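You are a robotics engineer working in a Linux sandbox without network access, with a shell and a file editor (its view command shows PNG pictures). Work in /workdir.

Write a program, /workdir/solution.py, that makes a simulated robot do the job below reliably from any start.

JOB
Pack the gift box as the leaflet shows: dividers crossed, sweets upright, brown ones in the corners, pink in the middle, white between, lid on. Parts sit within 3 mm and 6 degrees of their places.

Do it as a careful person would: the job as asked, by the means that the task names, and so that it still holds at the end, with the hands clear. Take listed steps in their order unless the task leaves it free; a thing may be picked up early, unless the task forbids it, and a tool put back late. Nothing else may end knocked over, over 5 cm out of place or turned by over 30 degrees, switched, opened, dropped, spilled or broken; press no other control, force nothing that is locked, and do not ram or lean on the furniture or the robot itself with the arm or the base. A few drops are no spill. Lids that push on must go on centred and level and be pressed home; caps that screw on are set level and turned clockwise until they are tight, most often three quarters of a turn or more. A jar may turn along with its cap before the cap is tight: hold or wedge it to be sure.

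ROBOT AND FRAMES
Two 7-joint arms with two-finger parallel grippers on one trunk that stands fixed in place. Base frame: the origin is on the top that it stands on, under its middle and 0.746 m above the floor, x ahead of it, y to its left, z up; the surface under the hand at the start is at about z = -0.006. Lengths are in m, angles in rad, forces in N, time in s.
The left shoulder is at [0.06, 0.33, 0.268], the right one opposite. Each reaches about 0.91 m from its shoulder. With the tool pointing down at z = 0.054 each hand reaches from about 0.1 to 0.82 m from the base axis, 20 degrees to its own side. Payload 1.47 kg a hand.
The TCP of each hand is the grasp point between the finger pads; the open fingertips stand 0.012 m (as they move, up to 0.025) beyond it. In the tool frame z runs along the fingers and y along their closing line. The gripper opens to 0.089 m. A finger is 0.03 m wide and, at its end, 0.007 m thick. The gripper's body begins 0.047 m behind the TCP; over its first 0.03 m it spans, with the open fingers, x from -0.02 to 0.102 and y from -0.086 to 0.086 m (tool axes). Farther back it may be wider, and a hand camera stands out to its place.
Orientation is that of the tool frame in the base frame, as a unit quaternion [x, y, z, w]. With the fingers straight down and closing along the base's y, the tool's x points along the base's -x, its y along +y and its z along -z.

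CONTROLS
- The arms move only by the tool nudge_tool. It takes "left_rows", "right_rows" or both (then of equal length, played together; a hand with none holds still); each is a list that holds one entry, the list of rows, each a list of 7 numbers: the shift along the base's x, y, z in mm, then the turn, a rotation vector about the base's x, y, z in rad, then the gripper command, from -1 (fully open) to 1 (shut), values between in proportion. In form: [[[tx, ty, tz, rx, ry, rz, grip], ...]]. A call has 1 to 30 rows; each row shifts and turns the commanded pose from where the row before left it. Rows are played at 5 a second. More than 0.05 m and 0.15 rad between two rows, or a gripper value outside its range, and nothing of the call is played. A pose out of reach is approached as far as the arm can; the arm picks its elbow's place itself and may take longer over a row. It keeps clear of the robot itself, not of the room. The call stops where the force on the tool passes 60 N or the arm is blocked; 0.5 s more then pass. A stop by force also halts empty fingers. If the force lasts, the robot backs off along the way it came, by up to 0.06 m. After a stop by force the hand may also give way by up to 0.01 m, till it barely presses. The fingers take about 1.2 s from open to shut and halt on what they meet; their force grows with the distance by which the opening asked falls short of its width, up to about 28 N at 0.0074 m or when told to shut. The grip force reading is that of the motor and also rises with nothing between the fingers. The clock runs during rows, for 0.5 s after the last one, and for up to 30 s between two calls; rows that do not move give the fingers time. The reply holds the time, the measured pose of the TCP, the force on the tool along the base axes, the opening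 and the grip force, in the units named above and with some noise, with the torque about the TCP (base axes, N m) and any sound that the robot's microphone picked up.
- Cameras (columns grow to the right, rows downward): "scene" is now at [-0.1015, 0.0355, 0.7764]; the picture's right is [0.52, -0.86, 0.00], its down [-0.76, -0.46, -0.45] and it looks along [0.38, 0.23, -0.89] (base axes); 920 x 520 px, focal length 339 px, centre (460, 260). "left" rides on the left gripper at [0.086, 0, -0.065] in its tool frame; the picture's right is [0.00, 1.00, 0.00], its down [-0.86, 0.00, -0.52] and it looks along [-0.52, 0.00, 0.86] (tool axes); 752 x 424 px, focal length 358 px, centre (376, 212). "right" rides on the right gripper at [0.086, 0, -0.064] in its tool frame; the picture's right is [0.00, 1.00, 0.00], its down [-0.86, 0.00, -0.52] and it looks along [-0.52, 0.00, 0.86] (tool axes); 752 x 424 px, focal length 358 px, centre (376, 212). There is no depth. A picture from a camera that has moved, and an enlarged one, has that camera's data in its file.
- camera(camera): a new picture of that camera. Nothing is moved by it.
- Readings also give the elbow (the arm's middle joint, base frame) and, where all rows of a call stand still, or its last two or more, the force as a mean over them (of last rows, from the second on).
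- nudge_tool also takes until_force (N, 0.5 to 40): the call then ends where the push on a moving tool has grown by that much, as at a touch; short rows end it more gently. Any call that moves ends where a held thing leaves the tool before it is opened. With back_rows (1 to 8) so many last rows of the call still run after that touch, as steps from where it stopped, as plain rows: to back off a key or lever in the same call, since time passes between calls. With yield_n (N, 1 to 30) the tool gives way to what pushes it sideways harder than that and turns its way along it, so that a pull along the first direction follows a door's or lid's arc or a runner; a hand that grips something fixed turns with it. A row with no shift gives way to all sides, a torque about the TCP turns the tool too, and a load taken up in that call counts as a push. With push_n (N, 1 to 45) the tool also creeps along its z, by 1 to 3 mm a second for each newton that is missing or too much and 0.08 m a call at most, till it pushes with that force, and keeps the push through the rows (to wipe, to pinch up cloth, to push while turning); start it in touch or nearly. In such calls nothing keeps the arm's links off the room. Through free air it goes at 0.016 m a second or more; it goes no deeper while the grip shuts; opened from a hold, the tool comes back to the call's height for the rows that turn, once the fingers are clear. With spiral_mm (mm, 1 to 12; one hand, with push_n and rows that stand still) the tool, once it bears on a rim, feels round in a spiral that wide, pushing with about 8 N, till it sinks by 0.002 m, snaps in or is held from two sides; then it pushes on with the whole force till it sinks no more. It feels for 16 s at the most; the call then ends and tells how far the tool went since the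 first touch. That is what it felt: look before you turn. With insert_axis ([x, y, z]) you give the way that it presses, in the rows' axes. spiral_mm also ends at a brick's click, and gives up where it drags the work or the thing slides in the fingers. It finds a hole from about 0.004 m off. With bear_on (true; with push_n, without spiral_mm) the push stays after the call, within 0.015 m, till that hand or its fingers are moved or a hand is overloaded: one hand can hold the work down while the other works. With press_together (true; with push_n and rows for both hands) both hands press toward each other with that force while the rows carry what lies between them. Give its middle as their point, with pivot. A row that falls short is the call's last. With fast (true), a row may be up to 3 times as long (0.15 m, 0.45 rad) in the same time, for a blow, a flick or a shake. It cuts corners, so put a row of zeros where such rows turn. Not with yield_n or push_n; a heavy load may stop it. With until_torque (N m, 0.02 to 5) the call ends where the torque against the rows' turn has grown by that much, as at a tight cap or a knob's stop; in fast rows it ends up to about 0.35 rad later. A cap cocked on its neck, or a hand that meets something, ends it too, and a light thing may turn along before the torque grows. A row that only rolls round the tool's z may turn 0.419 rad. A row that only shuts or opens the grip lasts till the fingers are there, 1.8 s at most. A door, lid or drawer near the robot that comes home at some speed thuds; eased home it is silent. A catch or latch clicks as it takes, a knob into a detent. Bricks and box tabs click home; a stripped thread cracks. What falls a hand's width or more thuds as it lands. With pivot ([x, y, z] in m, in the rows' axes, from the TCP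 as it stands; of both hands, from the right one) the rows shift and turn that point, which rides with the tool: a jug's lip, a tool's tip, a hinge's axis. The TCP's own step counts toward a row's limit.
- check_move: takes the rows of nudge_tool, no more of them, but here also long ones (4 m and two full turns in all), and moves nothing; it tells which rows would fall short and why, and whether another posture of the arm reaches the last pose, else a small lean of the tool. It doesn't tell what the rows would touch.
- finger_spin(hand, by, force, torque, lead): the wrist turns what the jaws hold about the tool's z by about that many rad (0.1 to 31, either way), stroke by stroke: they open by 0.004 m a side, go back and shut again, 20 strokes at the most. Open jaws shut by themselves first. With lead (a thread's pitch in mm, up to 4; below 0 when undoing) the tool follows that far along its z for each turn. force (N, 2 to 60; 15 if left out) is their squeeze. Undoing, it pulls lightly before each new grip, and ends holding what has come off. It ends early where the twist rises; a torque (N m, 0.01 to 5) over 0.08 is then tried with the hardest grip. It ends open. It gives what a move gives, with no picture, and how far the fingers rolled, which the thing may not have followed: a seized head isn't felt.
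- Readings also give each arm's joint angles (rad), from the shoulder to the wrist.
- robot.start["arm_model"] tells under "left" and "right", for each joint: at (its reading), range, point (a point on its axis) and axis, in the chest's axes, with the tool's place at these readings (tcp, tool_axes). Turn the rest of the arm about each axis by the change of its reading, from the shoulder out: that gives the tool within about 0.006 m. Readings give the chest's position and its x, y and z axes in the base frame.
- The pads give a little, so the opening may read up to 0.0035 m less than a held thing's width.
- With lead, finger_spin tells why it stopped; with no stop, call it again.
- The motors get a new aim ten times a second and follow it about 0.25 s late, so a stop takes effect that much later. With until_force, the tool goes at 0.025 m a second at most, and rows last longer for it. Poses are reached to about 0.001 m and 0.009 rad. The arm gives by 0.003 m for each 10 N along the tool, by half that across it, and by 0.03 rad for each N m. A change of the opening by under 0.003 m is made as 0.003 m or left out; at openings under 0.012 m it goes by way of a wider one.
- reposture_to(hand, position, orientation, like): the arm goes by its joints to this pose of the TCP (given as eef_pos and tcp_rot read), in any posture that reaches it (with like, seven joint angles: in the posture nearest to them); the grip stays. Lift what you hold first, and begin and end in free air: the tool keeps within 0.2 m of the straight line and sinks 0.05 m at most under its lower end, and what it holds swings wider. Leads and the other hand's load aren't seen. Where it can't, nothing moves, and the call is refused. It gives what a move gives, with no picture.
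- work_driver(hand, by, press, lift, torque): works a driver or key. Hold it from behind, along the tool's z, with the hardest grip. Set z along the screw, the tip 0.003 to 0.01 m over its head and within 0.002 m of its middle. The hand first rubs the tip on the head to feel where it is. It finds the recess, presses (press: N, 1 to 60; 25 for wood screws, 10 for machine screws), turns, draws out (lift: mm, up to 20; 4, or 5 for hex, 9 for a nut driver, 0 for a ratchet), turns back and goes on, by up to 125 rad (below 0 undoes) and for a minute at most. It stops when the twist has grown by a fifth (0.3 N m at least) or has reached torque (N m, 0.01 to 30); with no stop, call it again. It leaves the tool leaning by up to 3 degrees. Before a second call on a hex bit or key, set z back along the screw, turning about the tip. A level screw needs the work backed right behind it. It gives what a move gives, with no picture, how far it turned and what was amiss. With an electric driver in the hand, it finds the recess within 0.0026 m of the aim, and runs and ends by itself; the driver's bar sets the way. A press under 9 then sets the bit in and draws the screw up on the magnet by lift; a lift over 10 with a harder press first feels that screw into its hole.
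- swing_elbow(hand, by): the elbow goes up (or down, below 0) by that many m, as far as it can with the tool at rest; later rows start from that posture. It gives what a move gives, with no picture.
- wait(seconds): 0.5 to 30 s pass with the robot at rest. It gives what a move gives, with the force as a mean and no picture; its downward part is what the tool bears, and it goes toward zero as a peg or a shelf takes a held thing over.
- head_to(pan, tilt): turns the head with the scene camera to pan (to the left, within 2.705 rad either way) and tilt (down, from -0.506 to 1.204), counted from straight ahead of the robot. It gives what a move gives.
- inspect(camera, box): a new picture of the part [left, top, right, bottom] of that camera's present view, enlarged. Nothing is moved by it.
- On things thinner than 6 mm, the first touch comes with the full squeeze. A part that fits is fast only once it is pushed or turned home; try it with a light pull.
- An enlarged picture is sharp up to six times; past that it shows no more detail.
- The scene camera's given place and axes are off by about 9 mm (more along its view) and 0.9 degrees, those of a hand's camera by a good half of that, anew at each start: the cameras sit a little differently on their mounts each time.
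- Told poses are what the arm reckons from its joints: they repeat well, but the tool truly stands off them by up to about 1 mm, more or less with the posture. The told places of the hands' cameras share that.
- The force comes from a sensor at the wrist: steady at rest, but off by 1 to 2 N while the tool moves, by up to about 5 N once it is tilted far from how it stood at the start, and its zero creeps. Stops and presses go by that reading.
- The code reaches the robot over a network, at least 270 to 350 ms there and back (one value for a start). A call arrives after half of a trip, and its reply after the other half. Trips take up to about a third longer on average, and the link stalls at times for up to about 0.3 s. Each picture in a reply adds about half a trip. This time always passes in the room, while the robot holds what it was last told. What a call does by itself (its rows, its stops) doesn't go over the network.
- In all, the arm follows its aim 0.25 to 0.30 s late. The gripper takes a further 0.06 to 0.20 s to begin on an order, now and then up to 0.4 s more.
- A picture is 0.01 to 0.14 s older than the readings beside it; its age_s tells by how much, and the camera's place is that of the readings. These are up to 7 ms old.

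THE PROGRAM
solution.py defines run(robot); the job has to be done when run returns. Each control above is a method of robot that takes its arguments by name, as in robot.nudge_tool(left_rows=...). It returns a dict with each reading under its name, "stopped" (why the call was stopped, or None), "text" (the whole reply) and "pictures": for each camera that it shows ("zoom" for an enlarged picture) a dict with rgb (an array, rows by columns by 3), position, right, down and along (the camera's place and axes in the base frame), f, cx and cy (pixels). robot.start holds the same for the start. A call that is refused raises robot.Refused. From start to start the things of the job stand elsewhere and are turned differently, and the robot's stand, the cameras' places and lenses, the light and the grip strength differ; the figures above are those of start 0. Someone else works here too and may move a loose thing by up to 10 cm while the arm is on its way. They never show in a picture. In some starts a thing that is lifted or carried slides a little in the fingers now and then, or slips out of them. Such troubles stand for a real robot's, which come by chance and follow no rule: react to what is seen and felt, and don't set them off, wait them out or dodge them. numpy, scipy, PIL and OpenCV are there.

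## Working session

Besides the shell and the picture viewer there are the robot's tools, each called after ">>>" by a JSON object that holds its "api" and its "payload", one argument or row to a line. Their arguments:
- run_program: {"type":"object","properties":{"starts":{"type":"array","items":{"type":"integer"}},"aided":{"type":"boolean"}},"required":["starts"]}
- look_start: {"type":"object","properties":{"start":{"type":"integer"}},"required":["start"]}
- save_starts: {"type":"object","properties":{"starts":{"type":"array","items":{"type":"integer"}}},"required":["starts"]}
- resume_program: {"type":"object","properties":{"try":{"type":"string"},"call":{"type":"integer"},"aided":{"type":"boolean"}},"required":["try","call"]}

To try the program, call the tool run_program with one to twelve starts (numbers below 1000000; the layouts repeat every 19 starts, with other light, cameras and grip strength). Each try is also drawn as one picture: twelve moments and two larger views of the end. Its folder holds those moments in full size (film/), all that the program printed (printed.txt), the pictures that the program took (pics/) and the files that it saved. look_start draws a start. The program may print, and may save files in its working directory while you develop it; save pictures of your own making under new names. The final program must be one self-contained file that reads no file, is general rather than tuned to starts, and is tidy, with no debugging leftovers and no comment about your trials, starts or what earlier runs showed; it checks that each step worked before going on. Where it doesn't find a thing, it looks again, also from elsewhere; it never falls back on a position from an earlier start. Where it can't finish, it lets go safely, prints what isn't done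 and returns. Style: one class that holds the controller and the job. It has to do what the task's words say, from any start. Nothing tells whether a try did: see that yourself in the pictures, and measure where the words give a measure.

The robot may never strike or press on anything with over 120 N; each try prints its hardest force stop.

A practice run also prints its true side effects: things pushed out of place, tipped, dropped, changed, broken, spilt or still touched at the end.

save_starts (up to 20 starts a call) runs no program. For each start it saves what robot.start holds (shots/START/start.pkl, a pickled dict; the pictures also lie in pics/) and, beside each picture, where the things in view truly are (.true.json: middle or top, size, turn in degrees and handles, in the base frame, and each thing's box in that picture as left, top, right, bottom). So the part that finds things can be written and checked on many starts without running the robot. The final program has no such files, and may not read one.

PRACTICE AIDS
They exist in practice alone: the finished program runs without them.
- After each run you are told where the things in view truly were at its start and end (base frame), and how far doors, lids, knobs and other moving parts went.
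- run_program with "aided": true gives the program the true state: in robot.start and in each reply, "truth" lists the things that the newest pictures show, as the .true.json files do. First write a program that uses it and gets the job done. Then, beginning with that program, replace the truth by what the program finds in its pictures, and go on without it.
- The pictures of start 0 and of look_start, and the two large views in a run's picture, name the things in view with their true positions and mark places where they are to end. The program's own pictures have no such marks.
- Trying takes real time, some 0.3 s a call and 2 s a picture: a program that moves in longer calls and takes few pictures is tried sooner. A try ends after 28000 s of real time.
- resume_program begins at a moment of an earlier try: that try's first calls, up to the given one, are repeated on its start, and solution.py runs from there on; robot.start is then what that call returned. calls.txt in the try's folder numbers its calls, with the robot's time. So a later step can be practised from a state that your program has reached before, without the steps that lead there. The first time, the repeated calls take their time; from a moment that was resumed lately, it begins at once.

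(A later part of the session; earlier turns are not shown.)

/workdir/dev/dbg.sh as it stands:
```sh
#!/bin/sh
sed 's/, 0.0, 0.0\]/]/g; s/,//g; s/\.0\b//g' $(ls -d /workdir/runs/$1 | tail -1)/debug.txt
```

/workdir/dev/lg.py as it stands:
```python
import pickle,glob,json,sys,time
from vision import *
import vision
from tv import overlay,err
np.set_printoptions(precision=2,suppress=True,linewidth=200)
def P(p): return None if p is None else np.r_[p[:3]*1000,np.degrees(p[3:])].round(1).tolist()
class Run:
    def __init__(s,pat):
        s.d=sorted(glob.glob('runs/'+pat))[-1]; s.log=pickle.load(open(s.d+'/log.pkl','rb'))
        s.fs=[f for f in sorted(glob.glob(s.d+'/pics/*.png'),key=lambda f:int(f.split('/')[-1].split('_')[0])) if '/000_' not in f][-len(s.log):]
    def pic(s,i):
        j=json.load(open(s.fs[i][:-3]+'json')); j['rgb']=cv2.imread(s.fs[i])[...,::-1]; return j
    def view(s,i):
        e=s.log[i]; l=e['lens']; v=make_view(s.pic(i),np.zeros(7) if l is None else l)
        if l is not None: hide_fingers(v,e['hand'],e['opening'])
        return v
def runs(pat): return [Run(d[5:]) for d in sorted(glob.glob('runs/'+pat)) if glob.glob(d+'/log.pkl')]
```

>>> {"api": "run_program", "payload": {
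  "starts": [197,198,200,201,202,205,207,206,192,194,195,199]
}}

```text
start 197: the program ran to its end; ended at 1201 s after 643 calls; force stops 0; side effects: none; picture: runs/070_start197/film.png
truly, at the start (base frame, m): gift box middle [0.276, 0.042, 0.015], turned -93.0 degrees; gold divider middle [0.129, 0.207, 0.012], turned -87.0 degrees; gold divider middle [0.174, 0.21, 0.012], turned -87.0 degrees; gold divider middle [0.219, 0.213, 0.012], turned -87.0 degrees; gold divider middle [0.264, 0.215, 0.012], turned -87.0 degrees; chocolate sweet middle [0.291, -0.117, 0.015], turned 135.0 degrees; chocolate sweet middle [0.281, -0.18, 0.015], turned -178.0 degrees; chocolate sweet middle [0.27, -0.243, 0.015], turned -131.0 degrees; chocolate sweet middle [0.355, -0.128, 0.015], turned -84.0 degrees; coconut sweet middle [0.344, -0.191, 0.015], turned -37.0 degrees; coconut sweet middle [0.333, -0.254, 0.015], turned 10.0 degrees; coconut sweet middle [0.418, -0.138, 0.015], turned 57.0 degrees; coconut sweet middle [0.407, -0.202, 0.015], turned 104.0 degrees; strawberry sweet middle [0.396, -0.265, 0.015], turned 151.0 degrees; gift box lid middle [0.308, 0.442, 0.016], turned 39.0 degrees; leaflet middle [0.578, 0.069, 0.128], turned -83.0 degrees
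truly, at the end (base frame, m): gift box middle [0.275, 0.043, 0.015], turned -93.0 degrees; gold divider middle [0.251, 0.045, 0.01], turned -93.0 degrees; gold divider middle [0.299, 0.042, 0.01], turned -93.0 degrees; gold divider middle [0.276, 0.067, 0.01], turned -3.0 degrees; gold divider middle [0.274, 0.02, 0.01], turned -3.0 degrees; chocolate sweet middle [0.225, -0.001, 0.015], turned 146.0 degrees; chocolate sweet middle [0.321, -0.008, 0.015], turned 168.0 degrees; chocolate sweet middle [0.23, 0.094, 0.015], turned -153.0 degrees; coconut sweet middle [0.277, 0.09, 0.015], turned 9.0 degrees; coconut sweet middle [0.273, -0.005, 0.015], turned 54.0 degrees; coconut sweet middle [0.228, 0.046, 0.015], turned 131.0 degrees; strawberry sweet middle [0.275, 0.042, 0.015], turned 178.0 degrees; gift box lid middle [0.275, 0.043, 0.04], turned 87.0 degrees; spiked wheel middle [0.382, -0.932, 0.002], turned -16.0 degrees; birthday candle middle [0.169, 1.026, 0.04], turned -84.0 degrees; sugar rose middle [0.049, 1.013, 0.025], turned 126.0 degrees
RESULT trouble pack_sweet [(-1, -1)] call 492 the fingers met something
RESULT trouble put_lid [] call 569 it slipped out of the fingers

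start 198: the program ran to its end; ended at 1510 s after 820 calls; force stops 0; side effects: none; picture: runs/070_start198/film.png
truly, at the start (base frame, m): gift box middle [0.31, 0.015, 0.014], turned -123.0 degrees; gold divider middle [0.198, 0.238, 0.011], turned -100.0 degrees; gold divider middle [0.242, 0.23, 0.011], turned -100.0 degrees; gold divider middle [0.286, 0.222, 0.011], turned -100.0 degrees; gold divider middle [0.331, 0.214, 0.011], turned -100.0 degrees; chocolate sweet middle [0.225, -0.159, 0.014], turned 130.0 degrees; chocolate sweet middle [0.209, -0.221, 0.014], turned 177.0 degrees; chocolate sweet middle [0.193, -0.283, 0.014], turned -136.0 degrees; chocolate sweet middle [0.287, -0.176, 0.014], turned -89.0 degrees; coconut sweet middle [0.271, -0.237, 0.014], turned -42.0 degrees; coconut sweet middle [0.255, -0.299, 0.014], turned 5.0 degrees; coconut sweet middle [0.349, -0.192, 0.014], turned 52.0 degrees; coconut sweet middle [0.333, -0.254, 0.014], turned 99.0 degrees; strawberry sweet middle [0.317, -0.316, 0.014], turned 146.0 degrees; gift box lid middle [0.273, 0.494, 0.015], turned 88.0 degrees; leaflet middle [0.528, -0.09, 0.127], turned -94.0 degrees
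truly, at the end (base frame, m): gift box middle [0.312, 0.016, 0.014], turned -123.0 degrees; gold divider middle [0.291, 0.03, 0.009], turned -123.0 degrees; gold divider middle [0.331, 0.003, 0.009], turned -123.0 degrees; gold divider middle [0.324, 0.036, 0.009], turned -33.0 degrees; gold divider middle [0.298, -0.004, 0.009], turned -33.0 degrees; chocolate sweet middle [0.326, -0.051, 0.014], turned 45.0 degrees; chocolate sweet middle [0.379, 0.03, 0.014], turned -2.0 degrees; coconut sweet middle [0.338, 0.056, 0.014], turned 104.0 degrees; coconut sweet middle [0.353, -0.011, 0.014], turned 93.0 degrees; strawberry sweet middle [0.312, 0.016, 0.014], turned 145.0 degrees; gift box lid middle [0.312, 0.016, 0.039], turned 147.0 degrees; spiked wheel middle [0.139, -0.978, 0.001], turned -27.0 degrees
RESULT trouble pack_divider [1] call 185 it does not go into its guides
RESULT trouble pack_divider [1] call 239 the fingers met something
RESULT trouble pack_divider [2] call 317 it is not where it was seen

start 200: the program ran to its end; ended at 1052 s after 553 calls; force stops 0; side effects: none; picture: runs/070_start200/film.png
truly, at the start (base frame, m): gift box middle [0.35, 0.005, 0.014], turned -83.0 degrees; gold divider middle [0.127, 0.187, 0.011], turned -90.0 degrees; gold divider middle [0.172, 0.187, 0.011], turned -90.0 degrees; gold divider middle [0.217, 0.187, 0.011], turned -90.0 degrees; gold divider middle [0.262, 0.186, 0.011], turned -90.0 degrees; chocolate sweet middle [0.269, -0.158, 0.013], turned 125.0 degrees; chocolate sweet middle [0.248, -0.218, 0.013], turned 172.0 degrees; chocolate sweet middle [0.227, -0.278, 0.013], turned -141.0 degrees; chocolate sweet middle [0.33, -0.179, 0.013], turned -94.0 degrees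; coconut sweet middle [0.308, -0.239, 0.013], turned -47.0 degrees; coconut sweet middle [0.287, -0.3, 0.013], turned 0.0 degrees; coconut sweet middle [0.39, -0.2, 0.013], turned 47.0 degrees; coconut sweet middle [0.369, -0.261, 0.013], turned 94.0 degrees; strawberry sweet middle [0.347, -0.321, 0.013], turned 141.0 degrees; gift box lid middle [0.261, 0.41, 0.014], turned -179.0 degrees; steel sweet tray middle [0.308, -0.239, -0.002], turned -110.0 degrees
truly, at the end (base frame, m): gift box middle [0.351, 0.005, 0.014], turned -83.0 degrees; gold divider middle [0.327, 0.002, 0.009], turned -83.0 degrees; gold divider middle [0.375, 0.008, 0.009], turned -83.0 degrees; gold divider middle [0.349, 0.029, 0.009], turned -173.0 degrees; chocolate sweet middle [0.394, 0.059, 0.013], turned -144.0 degrees; chocolate sweet middle [0.298, 0.047, 0.013], turned -103.0 degrees; coconut sweet middle [0.345, 0.052, 0.013], turned -68.0 degrees; coconut sweet middle [0.304, 0.0, 0.013], turned 37.0 degrees; coconut sweet middle [0.399, 0.011, 0.013], turned 133.0 degrees; strawberry sweet middle [0.351, 0.004, 0.013], turned 86.0 degrees; gift box lid middle [0.35, 0.005, 0.038], turned 97.0 degrees; sugar rose middle [0.233, 0.999, 0.023], turned 117.0 degrees; spiked wheel middle [0.255, -0.975, 0.001], turned -25.0 degrees

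start 201: the program ran to its end; ended at 2183 s after 1222 calls; force stops 0; side effects: none; picture: runs/070_start201/film.png
truly, at the start (base frame, m): gift box middle [0.401, 0.03, 0.012], turned -92.0 degrees; gold divider middle [0.28, 0.204, 0.009], turned -85.0 degrees; gold divider middle [0.325, 0.208, 0.009], turned -85.0 degrees; gold divider middle [0.369, 0.212, 0.009], turned -85.0 degrees; gold divider middle [0.414, 0.216, 0.009], turned -85.0 degrees; chocolate sweet middle [0.203, -0.156, 0.011], turned 157.0 degrees; chocolate sweet middle [0.216, -0.218, 0.011], turned -156.0 degrees; chocolate sweet middle [0.23, -0.281, 0.011], turned -109.0 degrees; chocolate sweet middle [0.265, -0.142, 0.011], turned -62.0 degrees; coconut sweet middle [0.279, -0.205, 0.011], turned -15.0 degrees; coconut sweet middle [0.292, -0.267, 0.011], turned 32.0 degrees; coconut sweet middle [0.328, -0.129, 0.011], turned 79.0 degrees; coconut sweet middle [0.341, -0.191, 0.011], turned 126.0 degrees; strawberry sweet middle [0.355, -0.254, 0.011], turned 173.0 degrees; gift box lid middle [0.428, 0.399, 0.012], turned 169.0 degrees; steel sweet tray middle [0.279, -0.205, -0.004], turned -78.0 degrees
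truly, at the end (base frame, m): gift box middle [0.467, 0.009, 0.012], turned -82.0 degrees; gold divider middle [0.443, 0.005, 0.007], turned -82.0 degrees; gold divider middle [0.49, 0.012, 0.007], turned -82.0 degrees; gold divider middle [0.463, 0.033, 0.007], turned 8.0 degrees; chocolate sweet middle [0.507, 0.064, 0.011], turned -116.0 degrees; chocolate sweet middle [0.413, 0.05, 0.011], turned -79.0 degrees; coconut sweet middle [0.46, 0.056, 0.011], turned 83.0 degrees; coconut sweet middle [0.514, 0.017, 0.011], turned 155.0 degrees; strawberry sweet middle [0.468, 0.011, 0.011], turned -155.0 degrees; gift box lid middle [0.466, 0.01, 0.036], turned 98.0 degrees; sugar rose middle [0.177, 1.005, 0.021], turned 123.0 degrees; spiked wheel middle [0.398, -0.956, -0.001], turned -19.0 degrees
RESULT trouble calibrate ['right'] call 17 the views of the box do not agree
RESULT trouble pack_sweet [(0, 0)] call 243 the fingers met something
RESULT trouble check_sweets [] call 295 the fingers met something
RESULT trouble check_sweets [] call 344 the fingers met something
RESULT trouble pack_sweet [(-1, 0)] call 593 the fingers met something
RESULT trouble check_sweets [] call 630 the fingers met something
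RESULT trouble check_sweets [] call 680 the fingers met something
RESULT trouble pack_sweet [(-1, 1)] call 878 the fingers met something
RESULT trouble check_sweets [] call 909 the fingers met something
RESULT trouble check_sweets [] call 942 the fingers met something
RESULT trouble check_sweets [] call 1004 the fingers met something

start 202: the program ran to its end; ended at 1025 s after 549 calls; force stops 0; side effects: none; picture: runs/070_start202/film.png
truly, at the start (base frame, m): gift box middle [0.326, 0.062, 0.02], turned 85.0 degrees; gold divider middle [0.253, 0.282, 0.017], turned -101.0 degrees; gold divider middle [0.297, 0.273, 0.017], turned -101.0 degrees; gold divider middle [0.341, 0.265, 0.017], turned -101.0 degrees; gold divider middle [0.385, 0.256, 0.017], turned -101.0 degrees; chocolate sweet middle [0.325, -0.101, 0.019], turned 112.0 degrees; chocolate sweet middle [0.29, -0.155, 0.019], turned 159.0 degrees; chocolate sweet middle [0.256, -0.209, 0.019], turned -154.0 degrees; chocolate sweet middle [0.379, -0.136, 0.019], turned -107.0 degrees; coconut sweet middle [0.344, -0.189, 0.019], turned -60.0 degrees; coconut sweet middle [0.31, -0.243, 0.019], turned -13.0 degrees; coconut sweet middle [0.433, -0.17, 0.019], turned 34.0 degrees; coconut sweet middle [0.398, -0.224, 0.019], turned 81.0 degrees; strawberry sweet middle [0.363, -0.278, 0.019], turned 128.0 degrees; gift box lid middle [0.37, 0.448, 0.02], turned -91.0 degrees; steel sweet tray middle [0.344, -0.189, 0.004], turned -123.0 degrees
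truly, at the end (base frame, m): gift box middle [0.325, 0.062, 0.02], turned 85.0 degrees; gold divider middle [0.301, 0.064, 0.015], turned -95.0 degrees; gold divider middle [0.349, 0.06, 0.015], turned -95.0 degrees; gold divider middle [0.327, 0.085, 0.015], turned 175.0 degrees; gold divider middle [0.323, 0.038, 0.015], turned 175.0 degrees; chocolate sweet middle [0.37, 0.01, 0.019], turned 120.0 degrees; chocolate sweet middle [0.275, 0.02, 0.019], turned 171.0 degrees; coconut sweet middle [0.321, 0.014, 0.019], turned 25.0 degrees; coconut sweet middle [0.372, 0.057, 0.019], turned 74.0 degrees; strawberry sweet middle [0.325, 0.062, 0.019], turned 154.0 degrees; gift box lid middle [0.325, 0.061, 0.044], turned -95.0 degrees; spiked wheel middle [0.288, -0.917, 0.007], turned -24.0 degrees
RESULT trouble pack_sweet [(-1, -1)] call 465 the fingers met something

start 205: the program ran to its end; ended at 1176 s after 643 calls; force stops 0; side effects: none; picture: runs/070_start205/film.png
truly, at the start (base frame, m): gift box middle [0.285, 0.039, 0.012], turned -84.0 degrees; gold divider middle [0.147, 0.204, 0.009], turned -77.0 degrees; gold divider middle [0.191, 0.214, 0.009], turned -77.0 degrees; gold divider middle [0.235, 0.224, 0.009], turned -77.0 degrees; gold divider middle [0.279, 0.234, 0.009], turned -77.0 degrees; chocolate sweet middle [0.239, -0.139, 0.012], turned 132.0 degrees; chocolate sweet middle [0.225, -0.201, 0.012], turned 179.0 degrees; chocolate sweet middle [0.21, -0.263, 0.012], turned -134.0 degrees; chocolate sweet middle [0.301, -0.153, 0.012], turned -87.0 degrees; coconut sweet middle [0.287, -0.216, 0.012], turned -40.0 degrees; coconut sweet middle [0.272, -0.278, 0.012], turned 7.0 degrees; coconut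 sweet middle [0.364, -0.168, 0.012], turned 54.0 degrees; coconut sweet middle [0.349, -0.23, 0.012], turned 101.0 degrees; strawberry sweet middle [0.335, -0.292, 0.012], turned 148.0 degrees; gift box lid middle [0.284, 0.431, 0.013], turned 86.0 degrees; leaflet middle [0.559, 0.15, 0.125], turned -75.0 degrees
truly, at the end (base frame, m): gift box middle [0.284, 0.039, 0.012], turned -84.0 degrees; gold divider middle [0.261, 0.036, 0.007], turned -84.0 degrees; gold divider middle [0.308, 0.041, 0.007], turned -84.0 degrees; gold divider middle [0.282, 0.063, 0.007], turned 6.0 degrees; chocolate sweet middle [0.326, 0.091, 0.012], turned -130.0 degrees; coconut sweet middle [0.332, 0.044, 0.012], turned -12.0 degrees; coconut sweet middle [0.279, 0.086, 0.012], turned -36.0 degrees; strawberry sweet middle [0.284, 0.039, 0.012], turned -178.0 degrees; gift box lid middle [0.284, 0.039, 0.037], turned 96.0 degrees; spiked wheel middle [0.254, -0.948, -0.001], turned -24.0 degrees
RESULT trouble pack_divider [3] call 161 it is not where it was seen

start 207: the program ran to its end; ended at 1300 s after 645 calls; force stops 0; side effects: none; picture: runs/070_start207/film.png
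truly, at the start (base frame, m): gift box middle [0.231, 0.05, 0.013], turned -80.0 degrees; gold divider middle [0.171, 0.214, 0.01], turned -61.0 degrees; gold divider middle [0.21, 0.236, 0.01], turned -61.0 degrees; gold divider middle [0.249, 0.258, 0.01], turned -61.0 degrees; gold divider middle [0.288, 0.28, 0.01], turned -61.0 degrees; chocolate sweet middle [0.237, -0.123, 0.012], turned 130.0 degrees; chocolate sweet middle [0.221, -0.184, 0.012], turned 177.0 degrees; chocolate sweet middle [0.204, -0.246, 0.012], turned -136.0 degrees; chocolate sweet middle [0.299, -0.139, 0.012], turned -89.0 degrees; coconut sweet middle [0.282, -0.201, 0.012], turned -42.0 degrees; coconut sweet middle [0.266, -0.263, 0.012], turned 5.0 degrees; coconut sweet middle [0.361, -0.156, 0.012], turned 52.0 degrees; coconut sweet middle [0.344, -0.218, 0.012], turned 99.0 degrees; strawberry sweet middle [0.328, -0.279, 0.012], turned 146.0 degrees; gift box lid middle [0.384, 0.512, 0.013], turned -8.0 degrees; leaflet middle [0.562, 0.145, 0.125], turned -90.0 degrees
truly, at the end (base frame, m): gift box middle [0.23, 0.052, 0.013], turned -80.0 degrees; gold divider middle [0.207, 0.047, 0.008], turned -79.0 degrees; gold divider middle [0.254, 0.056, 0.008], turned -79.0 degrees; gold divider middle [0.225, 0.075, 0.008], turned 10.0 degrees; chocolate sweet middle [0.268, 0.108, 0.012], turned -138.0 degrees; coconut sweet middle [0.277, 0.06, 0.012], turned -3.0 degrees; coconut sweet middle [0.221, 0.098, 0.012], turned 31.0 degrees; strawberry sweet middle [0.23, 0.052, 0.012], turned 154.0 degrees; gift box lid middle [0.229, 0.052, 0.037], turned 10.0 degrees; spiked wheel middle [0.307, -0.955, 0.0], turned -18.0 degrees
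RESULT trouble pack_sweet [(0, 0)] call 203 the fingers closed on nothing

start 206: the program ran to its end; ended at 1217 s after 614 calls; force stops 0; side effects: none; picture: runs/070_start206/film.png
truly, at the start (base frame, m): gift box middle [0.265, 0.151, 0.012], turned -82.0 degrees; gold divider middle [0.157, 0.318, 0.009], turned -66.0 degrees; gold divider middle [0.198, 0.337, 0.009], turned -66.0 degrees; gold divider middle [0.239, 0.355, 0.009], turned -66.0 degrees; gold divider middle [0.28, 0.374, 0.009], turned -66.0 degrees; chocolate sweet middle [0.218, -0.052, 0.012], turned 122.0 degrees; chocolate sweet middle [0.194, -0.111, 0.012], turned 169.0 degrees; chocolate sweet middle [0.169, -0.17, 0.012], turned -144.0 degrees; chocolate sweet middle [0.277, -0.077, 0.012], turned -97.0 degrees; coconut sweet middle [0.253, -0.136, 0.012], turned -50.0 degrees; coconut sweet middle [0.228, -0.195, 0.012], turned -3.0 degrees; coconut sweet middle [0.336, -0.101, 0.012], turned 44.0 degrees; coconut sweet middle [0.312, -0.16, 0.012], turned 91.0 degrees; strawberry sweet middle [0.287, -0.219, 0.012], turned 138.0 degrees; gift box lid middle [0.143, 0.551, 0.013], turned 85.0 degrees; leaflet middle [0.508, 0.122, 0.125], turned -83.0 degrees
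truly, at the end (base frame, m): gift box middle [0.266, 0.151, 0.012], turned -82.0 degrees; gold divider middle [0.242, 0.148, 0.007], turned -82.0 degrees; gold divider middle [0.29, 0.155, 0.007], turned -82.0 degrees; gold divider middle [0.262, 0.175, 0.007], turned 8.0 degrees; chocolate sweet middle [0.211, 0.191, 0.012], turned 160.0 degrees; chocolate sweet middle [0.307, 0.205, 0.012], turned -89.0 degrees; coconut sweet middle [0.314, 0.158, 0.012], turned -39.0 degrees; coconut sweet middle [0.219, 0.144, 0.012], turned 4.0 degrees; coconut sweet middle [0.26, 0.199, 0.012], turned -36.0 degrees; strawberry sweet middle [0.264, 0.15, 0.012], turned 143.0 degrees; gift box lid middle [0.265, 0.151, 0.037], turned 8.0 degrees; slotted board middle [0.219, 0.346, 0.0], turned -66.0 degrees; spiked wheel middle [0.401, -0.861, -0.001], turned -15.0 degrees
RESULT trouble put_lid [] call 566 it slipped out of the fingers

start 192: the program ran to its end; ended at 1140 s after 590 calls; force stops 0; side effects: none; picture: runs/070_start192/film.png
truly, at the start (base frame, m): gift box middle [0.273, 0.125, 0.015], turned -86.0 degrees; gold divider middle [0.183, 0.309, 0.012], turned -78.0 degrees; gold divider middle [0.227, 0.318, 0.012], turned -78.0 degrees; gold divider middle [0.271, 0.328, 0.012], turned -78.0 degrees; gold divider middle [0.315, 0.338, 0.012], turned -78.0 degrees; chocolate sweet middle [0.229, -0.139, 0.015], turned -176.0 degrees; chocolate sweet middle [0.269, -0.189, 0.015], turned -129.0 degrees; chocolate sweet middle [0.31, -0.238, 0.015], turned -82.0 degrees; chocolate sweet middle [0.278, -0.099, 0.015], turned -35.0 degrees; coconut sweet middle [0.319, -0.148, 0.015], turned 12.0 degrees; coconut sweet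 middle [0.359, -0.198, 0.015], turned 59.0 degrees; coconut sweet middle [0.328, -0.058, 0.015], turned 106.0 degrees; coconut sweet middle [0.368, -0.108, 0.015], turned 153.0 degrees; strawberry sweet middle [0.409, -0.157, 0.015], turned -160.0 degrees; gift box lid middle [0.114, 0.485, 0.016], turned -2.0 degrees; leaflet middle [0.564, 0.249, 0.128], turned -82.0 degrees
truly, at the end (base frame, m): gift box middle [0.274, 0.127, 0.015], turned -86.0 degrees; gold divider middle [0.25, 0.125, 0.01], turned -85.0 degrees; gold divider middle [0.298, 0.129, 0.01], turned -86.0 degrees; gold divider middle [0.272, 0.151, 0.01], turned 4.0 degrees; chocolate sweet middle [0.319, 0.179, 0.015], turned -121.0 degrees; chocolate sweet middle [0.223, 0.171, 0.015], turned -46.0 degrees; coconut sweet middle [0.269, 0.174, 0.015], turned -70.0 degrees; coconut sweet middle [0.323, 0.131, 0.015], turned 110.0 degrees; strawberry sweet middle [0.274, 0.128, 0.015], turned -158.0 degrees; gift box lid middle [0.274, 0.128, 0.04], turned 4.0 degrees; spiked wheel middle [0.356, -0.876, 0.002], turned -16.0 degrees; slotted board middle [0.249, 0.323, 0.003], turned -78.0 degrees
RESULT trouble pack_divider [3] call 163 it slipped out of the fingers

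start 194: the program ran to its end; ended at 1123 s after 619 calls; force stops 0; side effects: none; picture: runs/070_start194/film.png
truly, at the start (base frame, m): gift box middle [0.355, 0.027, 0.011], turned -81.0 degrees; gold divider middle [0.211, 0.264, 0.008], turned -105.0 degrees; gold divider middle [0.255, 0.252, 0.008], turned -105.0 degrees; gold divider middle [0.298, 0.24, 0.008], turned -105.0 degrees; gold divider middle [0.341, 0.228, 0.008], turned -105.0 degrees; chocolate sweet middle [0.206, -0.134, 0.011], turned 146.0 degrees; chocolate sweet middle [0.207, -0.198, 0.011], turned -167.0 degrees; chocolate sweet middle [0.208, -0.262, 0.011], turned -120.0 degrees; chocolate sweet middle [0.27, -0.134, 0.011], turned -73.0 degrees; coconut sweet middle [0.271, -0.198, 0.011], turned -26.0 degrees; coconut sweet middle [0.272, -0.262, 0.011], turned 21.0 degrees; coconut sweet middle [0.334, -0.133, 0.011], turned 68.0 degrees; coconut sweet middle [0.335, -0.197, 0.011], turned 115.0 degrees; strawberry sweet middle [0.336, -0.261, 0.011], turned 162.0 degrees; gift box lid middle [0.374, 0.439, 0.011], turned -89.0 degrees; leaflet middle [0.592, -0.012, 0.124], turned -96.0 degrees
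truly, at the end (base frame, m): gift box middle [0.354, 0.027, 0.011], turned -80.0 degrees; gold divider middle [0.331, 0.022, 0.006], turned -80.0 degrees; gold divider middle [0.378, 0.031, 0.006], turned -80.0 degrees; gold divider middle [0.35, 0.05, 0.006], turned -170.0 degrees; chocolate sweet middle [0.394, 0.082, 0.011], turned -109.0 degrees; chocolate sweet middle [0.299, 0.066, 0.011], turned -82.0 degrees; coconut sweet middle [0.307, 0.019, 0.011], turned 27.0 degrees; coconut sweet middle [0.347, 0.074, 0.011], turned 53.0 degrees; coconut sweet middle [0.401, 0.035, 0.011], turned 152.0 degrees; strawberry sweet middle [0.355, 0.027, 0.011], turned -155.0 degrees; gift box lid middle [0.354, 0.027, 0.035], turned -171.0 degrees; spiked wheel middle [0.347, -0.949, -0.002], turned -21.0 degrees; sugar rose middle [0.188, 1.018, 0.02], turned 121.0 degrees

start 195: the program ran to its end; ended at 1186 s after 613 calls; force stops 0; side effects: none; picture: runs/070_start195/film.png
truly, at the start (base frame, m): gift box middle [0.308, 0.05, 0.019], turned -94.0 degrees; gold divider middle [0.34, 0.218, 0.016], turned -70.0 degrees; gold divider middle [0.382, 0.233, 0.016], turned -70.0 degrees; gold divider middle [0.424, 0.249, 0.016], turned -70.0 degrees; gold divider middle [0.466, 0.264, 0.016], turned -70.0 degrees; chocolate sweet middle [0.199, -0.195, 0.019], turned 159.0 degrees; chocolate sweet middle [0.215, -0.257, 0.019], turned -154.0 degrees; chocolate sweet middle [0.23, -0.319, 0.019], turned -107.0 degrees; chocolate sweet middle [0.261, -0.179, 0.019], turned -60.0 degrees; coconut sweet middle [0.277, -0.241, 0.019], turned -13.0 degrees; coconut sweet middle [0.292, -0.303, 0.019], turned 34.0 degrees; coconut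 sweet middle [0.323, -0.164, 0.019], turned 81.0 degrees; coconut sweet middle [0.339, -0.226, 0.019], turned 128.0 degrees; strawberry sweet middle [0.354, -0.288, 0.019], turned 175.0 degrees; gift box lid middle [0.463, 0.485, 0.02], turned -20.0 degrees; steel sweet tray middle [0.277, -0.241, 0.003], turned -76.0 degrees
truly, at the end (base frame, m): gift box middle [0.31, 0.048, 0.019], turned -94.0 degrees; gold divider middle [0.286, 0.05, 0.014], turned -94.0 degrees; gold divider middle [0.333, 0.047, 0.014], turned -94.0 degrees; gold divider middle [0.311, 0.072, 0.014], turned -4.0 degrees; chocolate sweet middle [0.361, 0.093, 0.019], turned -124.0 degrees; coconut sweet middle [0.358, 0.046, 0.019], turned 12.0 degrees; coconut sweet middle [0.313, 0.095, 0.019], turned 77.0 degrees; strawberry sweet middle [0.309, 0.048, 0.019], turned -160.0 degrees; gift box lid middle [0.31, 0.047, 0.044], turned -4.0 degrees; spiked wheel middle [0.196, -0.952, 0.006], turned -27.0 degrees
RESULT trouble pack_sweet [(-1, 1)] call 427 the fingers met something

start 199: the program ran to its end; ended at 1166 s after 594 calls; force stops 0; side effects: none; picture: runs/070_start199/film.png
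truly, at the start (base frame, m): 
truly, at the end (base frame, m): gift box middle [0.305, 0.021, 0.013], turned -74.0 degrees; gold divider middle [0.282, 0.015, 0.008], turned -74.0 degrees; gold divider middle [0.327, 0.028, 0.008], turned -74.0 degrees; gold divider middle [0.298, 0.044, 0.008], turned -164.0 degrees; chocolate sweet middle [0.338, 0.08, 0.013], turned -120.0 degrees; coconut sweet middle [0.351, 0.035, 0.013], turned 65.0 degrees; coconut sweet middle [0.291, 0.067, 0.013], turned 61.0 degrees; strawberry sweet middle [0.305, 0.02, 0.013], turned -165.0 degrees; gift box lid middle [0.303, 0.022, 0.038], turned 16.0 degrees; spiked wheel middle [0.309, -0.961, 0.0], turned -23.0 degrees
```

```bash
cd /workdir; ls runs/070_start201 runs/070_start201/film; dev/dbg.sh 070_start201 | grep -v "look " | grep -n -B32 -A3 "call 243 the fingers" | cut -c1-170; dev/dbg.sh 070_start201 | grep -A8 "press_divider" | grep "press_div\|touch"; dev/dbg.sh 070_start201 | grep lens
```

```text
runs/070_start201:
calls.txt
debug.txt
film
film.png
log.pkl
pics
printed.txt
solution.py

runs/070_start201/film:
00_0s.png
01_50s.png
02_108s.png
03_216s.png
04_334s.png
05_519s.png
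06_712s.png
07_885s.png
08_1094s.png
09_1501s.png
10_1845s.png
11_2183s.png
99-   touch call 183 [0.5 0.1 6.2] [0.4 0 0.8] [0.01 0.09 0]
100-   TRUTH no truth
101->> pack_sweet [(0 0)] call 183 t 411.7
102-  plan right [353.1 -245.1 12.6 -30] [-0 0 -11.5 0] [0 0 20.6 0]
103-  plan right [355.6 -254 12.6 -30] [-0 0 -11.5 0] [0 0 20.6 0]
104->> take [] call 192 t 430
105-    settle [-0.4 0.5 -0.4 -0.2 -0 0] jaw 43.9/0
106-    jaw 25.2 -> 29.3/8.3
107->> line_up [] call 199 t 445.7
108-    fit measure_box BOX [450.9 11.7 -7.9 -1.4] d [-0.1 0.7 0.4 -0] 0.8
109-    settle [0.2 0.8 0 -0.1 0 0.2] jaw 29.3/8.2
110-    fit measure_box BOX [451.2 11.9 -7.9 -1.4] d [0.3 0.1 0.4 0] 0.81
111-    settle [-0 0.4 0.4 -0.1 0 0.2] jaw 29.3/8.1
112-    jaw 36 -> 36/0
113-    jaw 25.5 -> 26/0.7
114-    jaw 32 -> 32/0.1
115-    fit measure_box BOX [451 14.6 -8.2 -1.5] d [-0.2 2.7 0.1 -0.1] 0.88
116-  OFFSET pack_sweet (0 0) [-0.9 -5. ] hand [-0.9 -5. ]
117->> centre_sweet [(0 0)] call 216 t 475
118-  examined ('pink' [449.4 9.6 13.4 0] 0.52 0) None
119-  plan right [451 14.6 12.3 -17.7] [-0 0 6.9 0] [0 0 20.6 -16.3]
120->> draw_to_middle [(0 0)] call 225 t 485.4
121-    fit measure_box BOX [451.2 14.5 -8.2 -1.5] d [0.1 -0.1 0 0] 0.87
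122-  OFFSET draw_to_middle (0 0) [-1. -5.] hand [ 0.4 -5.1]
123-    settle [-0.1 -0.5 0.3 0.1 0.1 0.1] jaw 37.6/0
124-    jaw 25.5 -> 25.6/0.1
125-    settle [0.4 -0.1 -0.3 0.1 0.1 0.1] jaw 25.6/0
126-    jaw 37 -> 37.6/0.2
127-    fit measure_box BOX [452.3 18.3 -8.1 -1.5] d [1.1 3.8 0.2 -0] 0.87
128-  OFFSET draw_to_middle (0 0) [-0.9 -4.9] hand [ 0.5 -5. ]
129-    settle [-0.1 0.2 0.2 0.2 0.1 0.1] jaw 37.6/0.2
130-   touch call 243 [0.2 0.5 1.5] [0.4 0 0.3] [-0.03 0.06 0]
131:RESULT trouble pack_sweet [(0 0)] call 243 the fingers met something
132->> recover [] call 243 t 519.2
133-   TRUTH no truth
134->> check_sweets [] call 244 t 521.3
>> press_divider ['left'] call 68 t 162.8
   look 16 call 70 left press_divider
   touch call 73 [0.5 -0.4 6.4] [0.3 -0.1 1.6] [-0.05 0.01 0.01]
>> press_divider ['left'] call 97 t 218.6
   look 22 call 99 left press_divider
   touch call 103 [-0.1 -0.1 6.4] [-0.1 0.3 2.1] [-0.05 -0.01 0]
>> press_divider ['left'] call 136 t 305.1
   look 29 call 138 left press_divider
   touch call 141 [0.1 -0 6.2] [-0.2 0 1] [-0.02 -0.06 0.01]
>> press_divider ['left'] call 168 t 374.8
   look 35 call 170 left press_divider
   touch call 173 [1 0.5 6.2] [-0.4 0.3 1.6] [-0.04 -0.07 0.01]
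>> press_divider ['right'] call 173 t 383.9
   look 36 call 177 right press_divider
   touch call 183 [0.5 0.1 6.2] [0.4 0 0.8] [0.01 0.09 0]
    lens [0.4 -1 -1.8 0.5 0.3 -0.5] -0.0067 [401.6 30.3 -7.9 87.9] False
    lens [1 -1.2 -2.7 0.4 0.1 -0.5] 0.0002 [447.9 12.9 -7.8 87.7] True
    lens [1 2.2 -5.4 0.2 -0.3 -0.3] -0.002 [447.7 12.5 -8.3 87.9] True
```

```bash
cd /workdir && dev/dbg.sh 070_start201 | grep -v "look \|settle\|TRUTH" | sed -n '/check_sweets \[\] call 244/,/call 680/p' | cut -c1-130 | head -170
```

```text
>> check_sweets [] call 244 t 521.3
    fit measure_box BOX [451.8 17.8 -8.1 -1.5] d [-0.5 -0.5 0.2 0] 0.89
>> stand_up [] call 247 t 525
  examined ('pink' [450.9 14.2 13.7 0] 0.52 2) None
    fit measure_box BOX [452 18 -8.1 -1.5] d [0.2 0.2 0.2 0] 0.88
  OFFSET check_sweets (0 0) [-1.  -4.5] hand [ 4.6 -0.6]
>> centre_sweet [(0 0)] call 258 t 539.3
  examined ('pink' [450.8 14.2 13.5 0] 0.52 0) None
  plan right [452 18 12.3 -17.7] [-0 0 6.9 0] [0 0 20.6 -16.2]
>> draw_to_middle [(0 0)] call 268 t 549.4
    fit measure_box BOX [452.3 18.5 -8.1 -1.5] d [0.3 0.5 0.2 0] 0.87
  OFFSET draw_to_middle (0 0) [-0.7 -4.3] hand [ 0.6 -4.3]
    jaw 25.5 -> 24.8/0.2
    jaw 37 -> 36.8/0
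    fit measure_box BOX [453.2 21.9 -8.1 -1.5] d [0.8 3.4 0.2 -0] 0.88
  OFFSET draw_to_middle (0 0) [-0.6 -4.2] hand [ 0.6 -4.2]
    jaw 25.5 -> 26/0.5
    jaw 37 -> 36.8/0.1
    fit measure_box BOX [454.8 26.4 -7.6 -1.5] d [1.7 4.5 0.7 0] 0.87
  OFFSET draw_to_middle (0 0) [-0.5 -3.8] hand [ 0.6 -3.8]
   touch call 295 [0.3 0.5 2.9] [0.4 0.7 0.1] [-0.1 0.05 0]
RESULT trouble check_sweets [] call 295 the fingers met something
>> recover [] call 295 t 600
>> check_sweets [] call 296 t 602.2
    fit measure_box BOX [454.5 26.4 -7.9 -1.5] d [-0.3 -0 0.4 -0] 0.88
>> stand_up [] call 299 t 606
  examined ('pink' [453.2 23.2 13.7 0] 0.54 1) None
    fit measure_box BOX [454.5 26.2 -7.8 -1.5] d [-0.1 -0.2 0.5 -0] 0.89
  OFFSET check_sweets (0 0) [-1.2 -4.1] hand [ 4.2 -0.9]
>> centre_sweet [(0 0)] call 310 t 620
  examined ('pink' [453.3 23.1 13.7 0] 0.51 1) None
  plan right [454.5 26.2 12.3 -21.3] [-0 0 6.9 0] [0 0 20.6 -19.8]
>> draw_to_middle [(0 0)] call 319 t 628.5
    fit measure_box BOX [454.9 26.7 -8 -1.5] d [0.4 0.5 0.2 0] 0.86
  OFFSET draw_to_middle (0 0) [-0.8 -3.7] hand [ 0.5 -3.8]
    jaw 25.5 -> 25.2/0.3
    jaw 37 -> 37.2/0
    fit measure_box BOX [456 29.6 -7.9 -1.5] d [1.1 2.9 0.3 0] 0.89
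  OFFSET draw_to_middle (0 0) [-0.7 -3.7] hand [ 0.6 -3.7]
    jaw 25.5 -> 25.2/0.3
    jaw 37 -> 37.2/0
    fit measure_box BOX [457.9 34.6 -8 -1.4] d [2 5 0.3 0] 0.89
  OFFSET draw_to_middle (0 0) [-0.7 -3.5] hand [ 0.5 -3.6]
   touch call 344 [0.6 0.6 1.5] [0.3 0.8 0.1] [-0.12 0.06 0]
RESULT trouble check_sweets [] call 344 the fingers met something
>> recover [] call 344 t 675.9
>> check_sweets [] call 345 t 678
    fit measure_box BOX [457.4 34.7 -8.1 -1.5] d [-0.5 0.1 0.2 -0] 0.86
>> stand_up [] call 348 t 681.7
  examined ('pink' [456.6 32.4 13.4 0] 0.54 0) None
    fit measure_box BOX [457.7 34.5 -8 -1.5] d [0.3 -0.2 0.3 0] 0.87
  OFFSET check_sweets (0 0) [-0.9 -3.2] hand [ 3.2 -0.7]
>> centre_sweet [(0 0)] call 359 t 695.9
  examined ('pink' [456.6 32.4 13.6 0] 0.52 1) None
  plan right [457.7 34.5 12.3 -27.1] [-0 0 6.9 0] [0 0 20.6 -25.7]
>> draw_to_middle [(0 0)] call 368 t 704.4
    fit measure_box BOX [457.9 34.9 -7.9 -1.4] d [0.2 0.5 0.3 0.1] 0.87
  OFFSET draw_to_middle (0 0) [-0.5 -3. ] hand [ 0.9 -2.9]
    jaw 25.5 -> 25.2/0
    jaw 37 -> 37.2/0
    fit measure_box BOX [458.9 36.8 -8 -1.4] d [1 1.9 0.3 0] 0.78
  OFFSET draw_to_middle (0 0) [-0.4 -2.9] hand [ 0.9 -2.8]
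    jaw 25.5 -> 25.2/0
    jaw 37 -> 37.2/0.1
    fit measure_box BOX [460.3 40.4 -7.9 -0.5] d [1.4 3.6 0.3 0.9] 0.85
  OFFSET draw_to_middle (0 0) [-0.2 -2.6] hand [ 1.  -2.4]
    jaw 25.5 -> 25.2/0.2
    jaw 37 -> 37.2/0
    fit measure_box BOX [460 40.8 -8.1 -0.4] d [-0.3 0.5 0.2 0.1] 0.88
  OFFSET draw_to_middle (0 0) [1.6 1.8] hand [0.7 2.3]
>> pack_sweet [(0 1)] call 401 t 763.4
>> stand_up [] call 404 t 772.8
  examined ('white' [327.8 -128.7 13.4 0] 0.7 5) None
  plan right [327.8 -128.7 13.4 90] [-0 0 -11.5 0] [0 48 20.6 90]
  plan right [327.5 -128.3 13.4 90] [-0 0 -11.5 0] [0 48 20.6 90]
>> take [] call 420 t 802.3
    jaw 27 -> 31.6/10.3
>> line_up [] call 427 t 818.1
    fit measure_box BOX [459.6 41.4 -8 -0.5] d [-0.4 0.5 0.3 -0] 0.86
    fit measure_box BOX [459.6 41.3 -8.1 -0.5] d [-0 -0 0.2 -0] 0.74
    jaw 36 -> 36.4/0
    jaw 24.5 -> 24.4/0.2
    jaw 32 -> 32.4/0.1
    fit measure_box BOX [459.5 41.3 -8 -0.5] d [-0.1 -0 0.3 -0] 0.84
  OFFSET pack_sweet (0 1) [-1.3  1.5] hand [1.6 1.3]
>> centre_sweet [(0 1)] call 443 t 845.5
  examined ('white' [458.3 89.6 13.4 0] 0.5 1) None
  plan left [459.9 89.3 12.3 89.5] [-0 0 6.9 0] [0 48 20.6 90]
>> draw_to_middle [(0 1)] call 455 t 868.4
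    fit measure_box BOX [459.5 41 -8.6 -0.4] d [-0 -0.3 -0.4 0.1] 0.83
  OFFSET draw_to_middle (0 1) [-1.4  1.3] hand [1.3 1.4]
    jaw 21 -> 23.1/4.2
    jaw 37 -> 36.8/0.1
    fit measure_box BOX [459.8 41 -8.5 -0.3] d [0.3 -0.1 -0.2 0] 0.83
  OFFSET draw_to_middle (0 1) [-0.4  0. ] hand [0.  0.4]
>> pack_sweet [(1 0)] call 470 t 896.8
>> stand_up [] call 473 t 905.2
  examined ('white' [341.5 -191.2 13.3 0] 0.69 4) None
  plan right [341.5 -191.2 13.3 -30] [-0 0 -11.5 0] [48 0 20.6 0]
  plan right [341.6 -191.2 13.3 -30] [-0 0 -11.5 0] [48 0 20.6 0]
>> take [] call 487 t 924.9
    jaw 27 -> 32/9.7
>> line_up [] call 492 t 937.3
    fit measure_box BOX [459.9 40.8 -8.2 -0.5] d [0.1 -0.2 0.1 -0.2] 0.86
    fit measure_box BOX [460 40.8 -8.2 -0.5] d [0.1 0 0.1 0] 0.71
    jaw 36 -> 35.6/0
    jaw 24.5 -> 24.8/0.7
    jaw 32 -> 31.6/0.1
    fit measure_box BOX [460.1 40.7 -8.2 -0.5] d [0.1 -0 0.1 -0] 0.85
  OFFSET pack_sweet (1 0) [-1.4  1.2] hand [-1.4  1.2]
>> centre_sweet [(1 0)] call 504 t 958.6
  examined ('white' [505.9 41.5 13.7 0] 0.5 2) None
  plan right [508.1 40.3 12.3 -0.5] [-0 0 6.9 0] [48 0 20.6 0]
>> draw_to_middle [(1 0)] call 513 t 969.3
    fit measure_box BOX [460.2 40.7 -8.1 -0.5] d [0.1 -0 0.2 -0] 0.83
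  OFFSET draw_to_middle (1 0) [-1.3  1.2] hand [-1.3  1.2]
    jaw 21 -> 24.8/8.8
    jaw 37 -> 36.8/0.1
    fit measure_box BOX [459.9 40.6 -8.1 -0.5] d [-0.4 -0.1 0.2 -0] 0.83
  OFFSET draw_to_middle (1 0) [-0.2  0. ] hand [-0.2  0. ]
>> pack_sweet [(-1 0)] call 527 t 993.6
>> stand_up [] call 530 t 1002.7
  examined ('white' [278.6 -204.4 12.7 0] 0.63 5) None
  plan left [278.6 -204.4 12.7 180] [-0 0 -11.5 180] [-48 0 20.6 180]
  plan left [279.3 -204.4 12.7 180] [-0 0 -11.5 180] [-48 0 20.6 180]
>> take [] call 545 t 1028.8
    jaw 27 -> 31.2/10.6
>> line_up [] call 551 t 1042.9
    fit measure_box BOX [460.4 41 -8.4 -0.3] d [0.6 0.4 -0.1 0.2] 0.75
    fit measure_box BOX [460.5 40.8 -8.5 -0.2] d [0.1 -0.2 -0.2 0] 0.71
    jaw 36 -> 36/0
    jaw 24.5 -> 24.8/0.9
    jaw 32 -> 32/0
    fit measure_box BOX [460.9 37.3 -8.7 0.7] d [0.4 -3.5 -0.4 0.9] 0.74
  OFFSET pack_sweet (-1 0) [-0.   5.9] hand [-0.1  5.9]
>> centre_sweet [(-1 0)] call 566 t 1069.1
  examined ('white' [411.8 42.5 13.1 0] 0.49 3) None
  plan left [412.9 36.8 12.3 -179.3] [-0 0 6.9 180] [-48 0 20.6 180]
>> draw_to_middle [(-1 0)] call 575 t 1079.8
    fit measure_box BOX [460.7 37.3 -8.8 0.6] d [-0.2 -0.1 -0.5 -0] 0.76
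  OFFSET draw_to_middle (-1 0) [-0.1  5.9] hand [-0.1  5.9]
    jaw 21 -> 22/3.5
    jaw 37 -> 36.8/0.1
    fit measure_box BOX [461.5 32.8 -8.6 1.8] d [0.8 -4.4 -0.3 1.2] 0.76
  OFFSET draw_to_middle (-1 0) [0.2 5.5] hand [0.1 5.5]
   touch call 593 [-0.3 -0.1 2.7] [-1.1 0 0.3] [-0.01 -0.14 0.01]
RESULT trouble pack_sweet [(-1 0)] call 593 the fingers met something
>> recover [] call 593 t 1112.8
>> check_sweets [] call 594 t 1114.9
    fit measure_box BOX [460.5 32.7 -8.9 1.8] d [-1 -0.1 -0.6 -0] 0.83
>> stand_up [] call 597 t 1119.3
  examined ('white' [413 36.4 13.3 0] 0.5 3) None
    fit measure_box BOX [460.4 32.5 -8.8 1.8] d [-0.2 -0.2 -0.5 0] 0.82
  OFFSET check_sweets (-1 0) [0.4 4.9] hand [ 4.8 -1.2]
  OFFSET check_sweets (0 0) [1.2 2. ] hand [ 1.8 -1.5]
  OFFSET check_sweets (0 1) [-0.3 -0.4] hand [-0.3  0.4]
  OFFSET check_sweets (1 0) [-0.7  0.1] hand [0.2 0.6]
>> centre_sweet [(-1 0)] call 608 t 1133.6
  examined ('white' [412.8 36.6 13.2 0] 0.51 3) None
  plan left [412.4 31.1 12.3 -178.2] [-0 0 6.9 180] [-48 0 20.6 180]
>> draw_to_middle [(-1 0)] call 617 t 1141.9
    fit measure_box BOX [461.6 32.9 -8.5 1.8] d [1.2 0.3 -0.2 0] 0.76
  OFFSET draw_to_middle (-1 0) [0.5 5. ] hand [0.5 5. ]
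    jaw 21 -> 22.4/3.9
    jaw 37 -> 36.8/0
    fit measure_box BOX [462 28.9 -8.6 2.9] d [0.4 -3.9 -0.3 1.1] 0.75
  OFFSET draw_to_middle (-1 0) [-0.3  4.8] hand [-0.4  4.8]
   touch call 630 [0.3 -0.2 0.6] [-1.2 0.2 0.4] [-0.04 -0.17 0.03]
RESULT trouble check_sweets [] call 630 the fingers met something
>> recover [] call 630 t 1168
```

```bash
cd /workdir && cat dev/p0.py dev/p1.py; cat dev/mkres.py; for d in runs/070_* runs/064_*; do echo -n "$(basename $d): "; grep "OFFSET pack_sweet" $d/debug.txt | sed 's/.*hand //' | tr -s ' ' | tr '\n' ' '; echo; done
```

```text
def _to_pink(j):
    h = 'right'
    j.begin(); j.find_box()
    for _ in range(3):
        if j.trouble_with(j.calibrate, h) is None: break
        if j.box_lost: j.find_box()
    j.lens['left'] = np.zeros(7); st = j.strain; j.strain = lambda hand, p: st(hand, p) + 9 * (hand == 'left')
    for _ in range(3):
        try:
            sweet, _ = j.next_sweet('pink')
            plan = j.approach(sweet, lambda view, near: j.loose_sweets(view, (*near, 0.055), sweet[2], 'pink'),
                      lambda pose: ways_round(pose, 12, [(0, pose_of())], [place_in((0, 0))], 44 * MM)); break
        except RuntimeError: pass
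    j.settle(h, raised(plan.thing, .02)); print('AT', j.robot.n, plan.thing.tolist(), j.table)
    return plan
def _rd(j, h='right'): return '%.1f/%.1f%s' % (j.opening(h) * 1000, j.readings[h + '_grasp_force'], '!' if j.readings['stopped'] else '')
def _carry(j, p, out, h='right'):
    a = j.aim[h].copy()
    for dz in (.015, .05): j.drive(h, raised(a, dz), .004 if dz < .02 else .012); out.append(_rd(j))
    j.drive(h, a + pose_of(0, .1, .05), .035); j.robot.wait(seconds=15); j.drive(h, raised(a, .05), .035); out.append(_rd(j))
    j.drive(h, raised(a, .003), .008); out.append(_rd(j))
def _finish(j, h='right'):
    j.set_jaw(h, .04); j.rise(h); j.enlarged(h, j.look(h), raised(j.aim[h], -.055))
    print('SIZE', [(t['size'], t['tilt']) for t in _LOG[-2]['truth'] or [] if t['name'][:4] == 'stra'])
    j.park(h); j.robot.head_to(pan=2.7, tilt=-.5)
def _main(j):
    h = 'right'; plan = _to_pink(j); p = plan.thing; out = []
    j.settle(h, raised(p, .005 - FOOT_BELOW))
    j.set_jaw(h, .025); out.append(_rd(j))
    _carry(j, p, out); print('RESULT', *out); _finish(j)
# mkres.py RUN[:CALL]... -> dev/res.py holding the job's state at these moments (for resume_program)
from lg import *
S={}
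for a in sys.argv[1:]:
    pat,_,call=a.partition(':')
    for r in runs(pat):
        calls=[l.split() for l in open(r.d+'/calls.txt') if l[0].isdigit()]
        n=int(call) if call else max(int(c[0]) for c in calls if c[3]=='nudge_tool')
        L=[e for e in r.log if e['n']<=n+1]; lens={e['cam']:e['lens'].tolist() for e in L if e['lens'] is not None}
        st=[e['state'] for e in L if 'state' in e]
        T=list({tuple(np.round(t['centre'],2)):t['centre'] for e in r.log if e['where']=='survey' for t in e['truth'] or [] if t['name'].endswith('sweet')}.values())
        H=[e for e in r.log if e['cam']=='scene' and e['where']=='_main']
        V=[t['centre'] for t in H[0]['truth'] if t['name'].endswith('sweet') and t['centre'] not in T] if H else []
        S[float([c for c in calls if int(c[0])==n][0][1])]=dict(lens=lens,box=L[-1]['box'].tolist(),table=float(L[-1]['table']),T=T,V=V,L=[(lambda a,f:np.r_[np.array(a[:3])/1000,np.radians(a[3:]),f].tolist())(eval(l[9:].split(']')[0]+']'),float(l.split(']')[1].split()[0])) for l in open(r.d+'/debug.txt') if l.startswith('    lens') and 'True' in l],state=st[-1] if st else None,plan=[eval(l.split(' ',4)[4].split(']')[0]+']') for l in open(r.d+'/debug.txt') if l.startswith('  plan')][-1])
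        print(r.d,n)
open('dev/res.py','w').write('''
_STATES = %r
def _resume(j):
    s = _STATES[min(_STATES, key=lambda t: abs(t - j.readings['time_s']))]
    j.lens = {k: np.array(v) for k, v in s['lens'].items()}; j.box = np.array(s['box']); j.table = s['table']; j.box_lost = False
    for h in SIDE: j.jaw[h] = j.opening(h); j.aim[h] = j.unwound(h, j.hand_pose(h))
    j.robot.start['pictures'] = j.robot.r.camera(camera='scene')['pictures']
    if s['state']: vars(j).update(pickle.loads(s['state']))
    return s
''' % S)
070_start192: [0.3 2. ] [ 1.3 -0.8] [ 1.1 -0.5] [-0.4 1. ] [ 0. -0.7] [1.4 0. ] [0.4 0.4] [1.4 1.1] [-0.4 -0.4] 
070_start194: [0.9 0.1] [1.7 0.9] [ 1.4 -0.9] [-0.2 0.8] [1.4 1.3] [ 1.6 -0.2] [-0.2 0.2] [-1.4 -0.4] [-0.2 -0.9] 
070_start195: [ 0.3 -0.3] [ 1.1 -1. ] [0.8 0.4] [ 0.5 -0.2] [ 1. -0.8] [ 0.2 -0.5] [-2.8 -1.1] [ 0.2 -1.2] [-0.9 0.5] 
070_start197: [ 0.2 -0.9] [0.5 0. ] [ 1. -0.6] [ 0.7 -0.1] [ 0.3 -0.4] [-0.2 1.2] [-0.4 -0. ] [ 0.9 -0.5] [1.4 1.4] 
070_start198: [1.1 0.6] [ 1.3 -0.9] [ 1.5 -0. ] [0.5 0.2] [ 0.2 -0.9] [-0. -0.4] [ 0.5 -0.2] [0.5 0.9] [-0.7 0.7] 
070_start199: [ 0.2 -1.3] [1.7 0.1] [2.4 0.8] [1.3 0.1] [ 0.8 -1.9] [ 0.5 -0.5] [ 0.2 -0.2] [1.6 0.9] [ 0.5 -0.2] 
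070_start200: [-0.4 -0.4] [-0.3 1.8] [-0.2 1.8] [0.2 1.2] [ 0.7 -0.7] [ 0.2 -1.2] [-0.9 0.5] [-1.2 -1.2] [ 0.2 -1.2] 
070_start201: [-0.9 -5. ] [1.6 1.3] [-1.4 1.2] [-0.1 5.9] [1. 0.7] [0.4 1.1] [1.6 1.2] [1.9 0.5] [-1.1 0.7] 
070_start202: [-0.1 0.4] [-1.5 -0.3] [-0.9 -0.7] [-0.3 -1.5] [ 1.5 -0.3] [0.2 0.2] [0.2 0.2] [0.9 0.5] [ 2.1 -0.4] 
070_start205: [-0. 0.2] [0.4 0.2] [-0.7 -1.2] [2.8 0.9] [ 0.9 -0.3] [-1.2 -0.2] [ 0.2 -0.5] [ 2.1 -0.7] [-0.4 -1.1] 
070_start206: [-2. -0.9] [-0.3 -0. ] [1.1 0. ] [ 0.6 -0.6] [ 1. -0.9] [ 0.5 -0.5] [-0. 1.8] [-0.5 0.5] [0.9 0.9] 
070_start207: [0.3 0.5] [ 0.3 -0.2] [ 0.2 -0.8] [0.5 1. ] [ 0.7 -0.6] [-0.5 0.9] [-0.4 1.4] [1.1 0.7] [0.3 1.1] 
064_start14: 
064_start70: 
```

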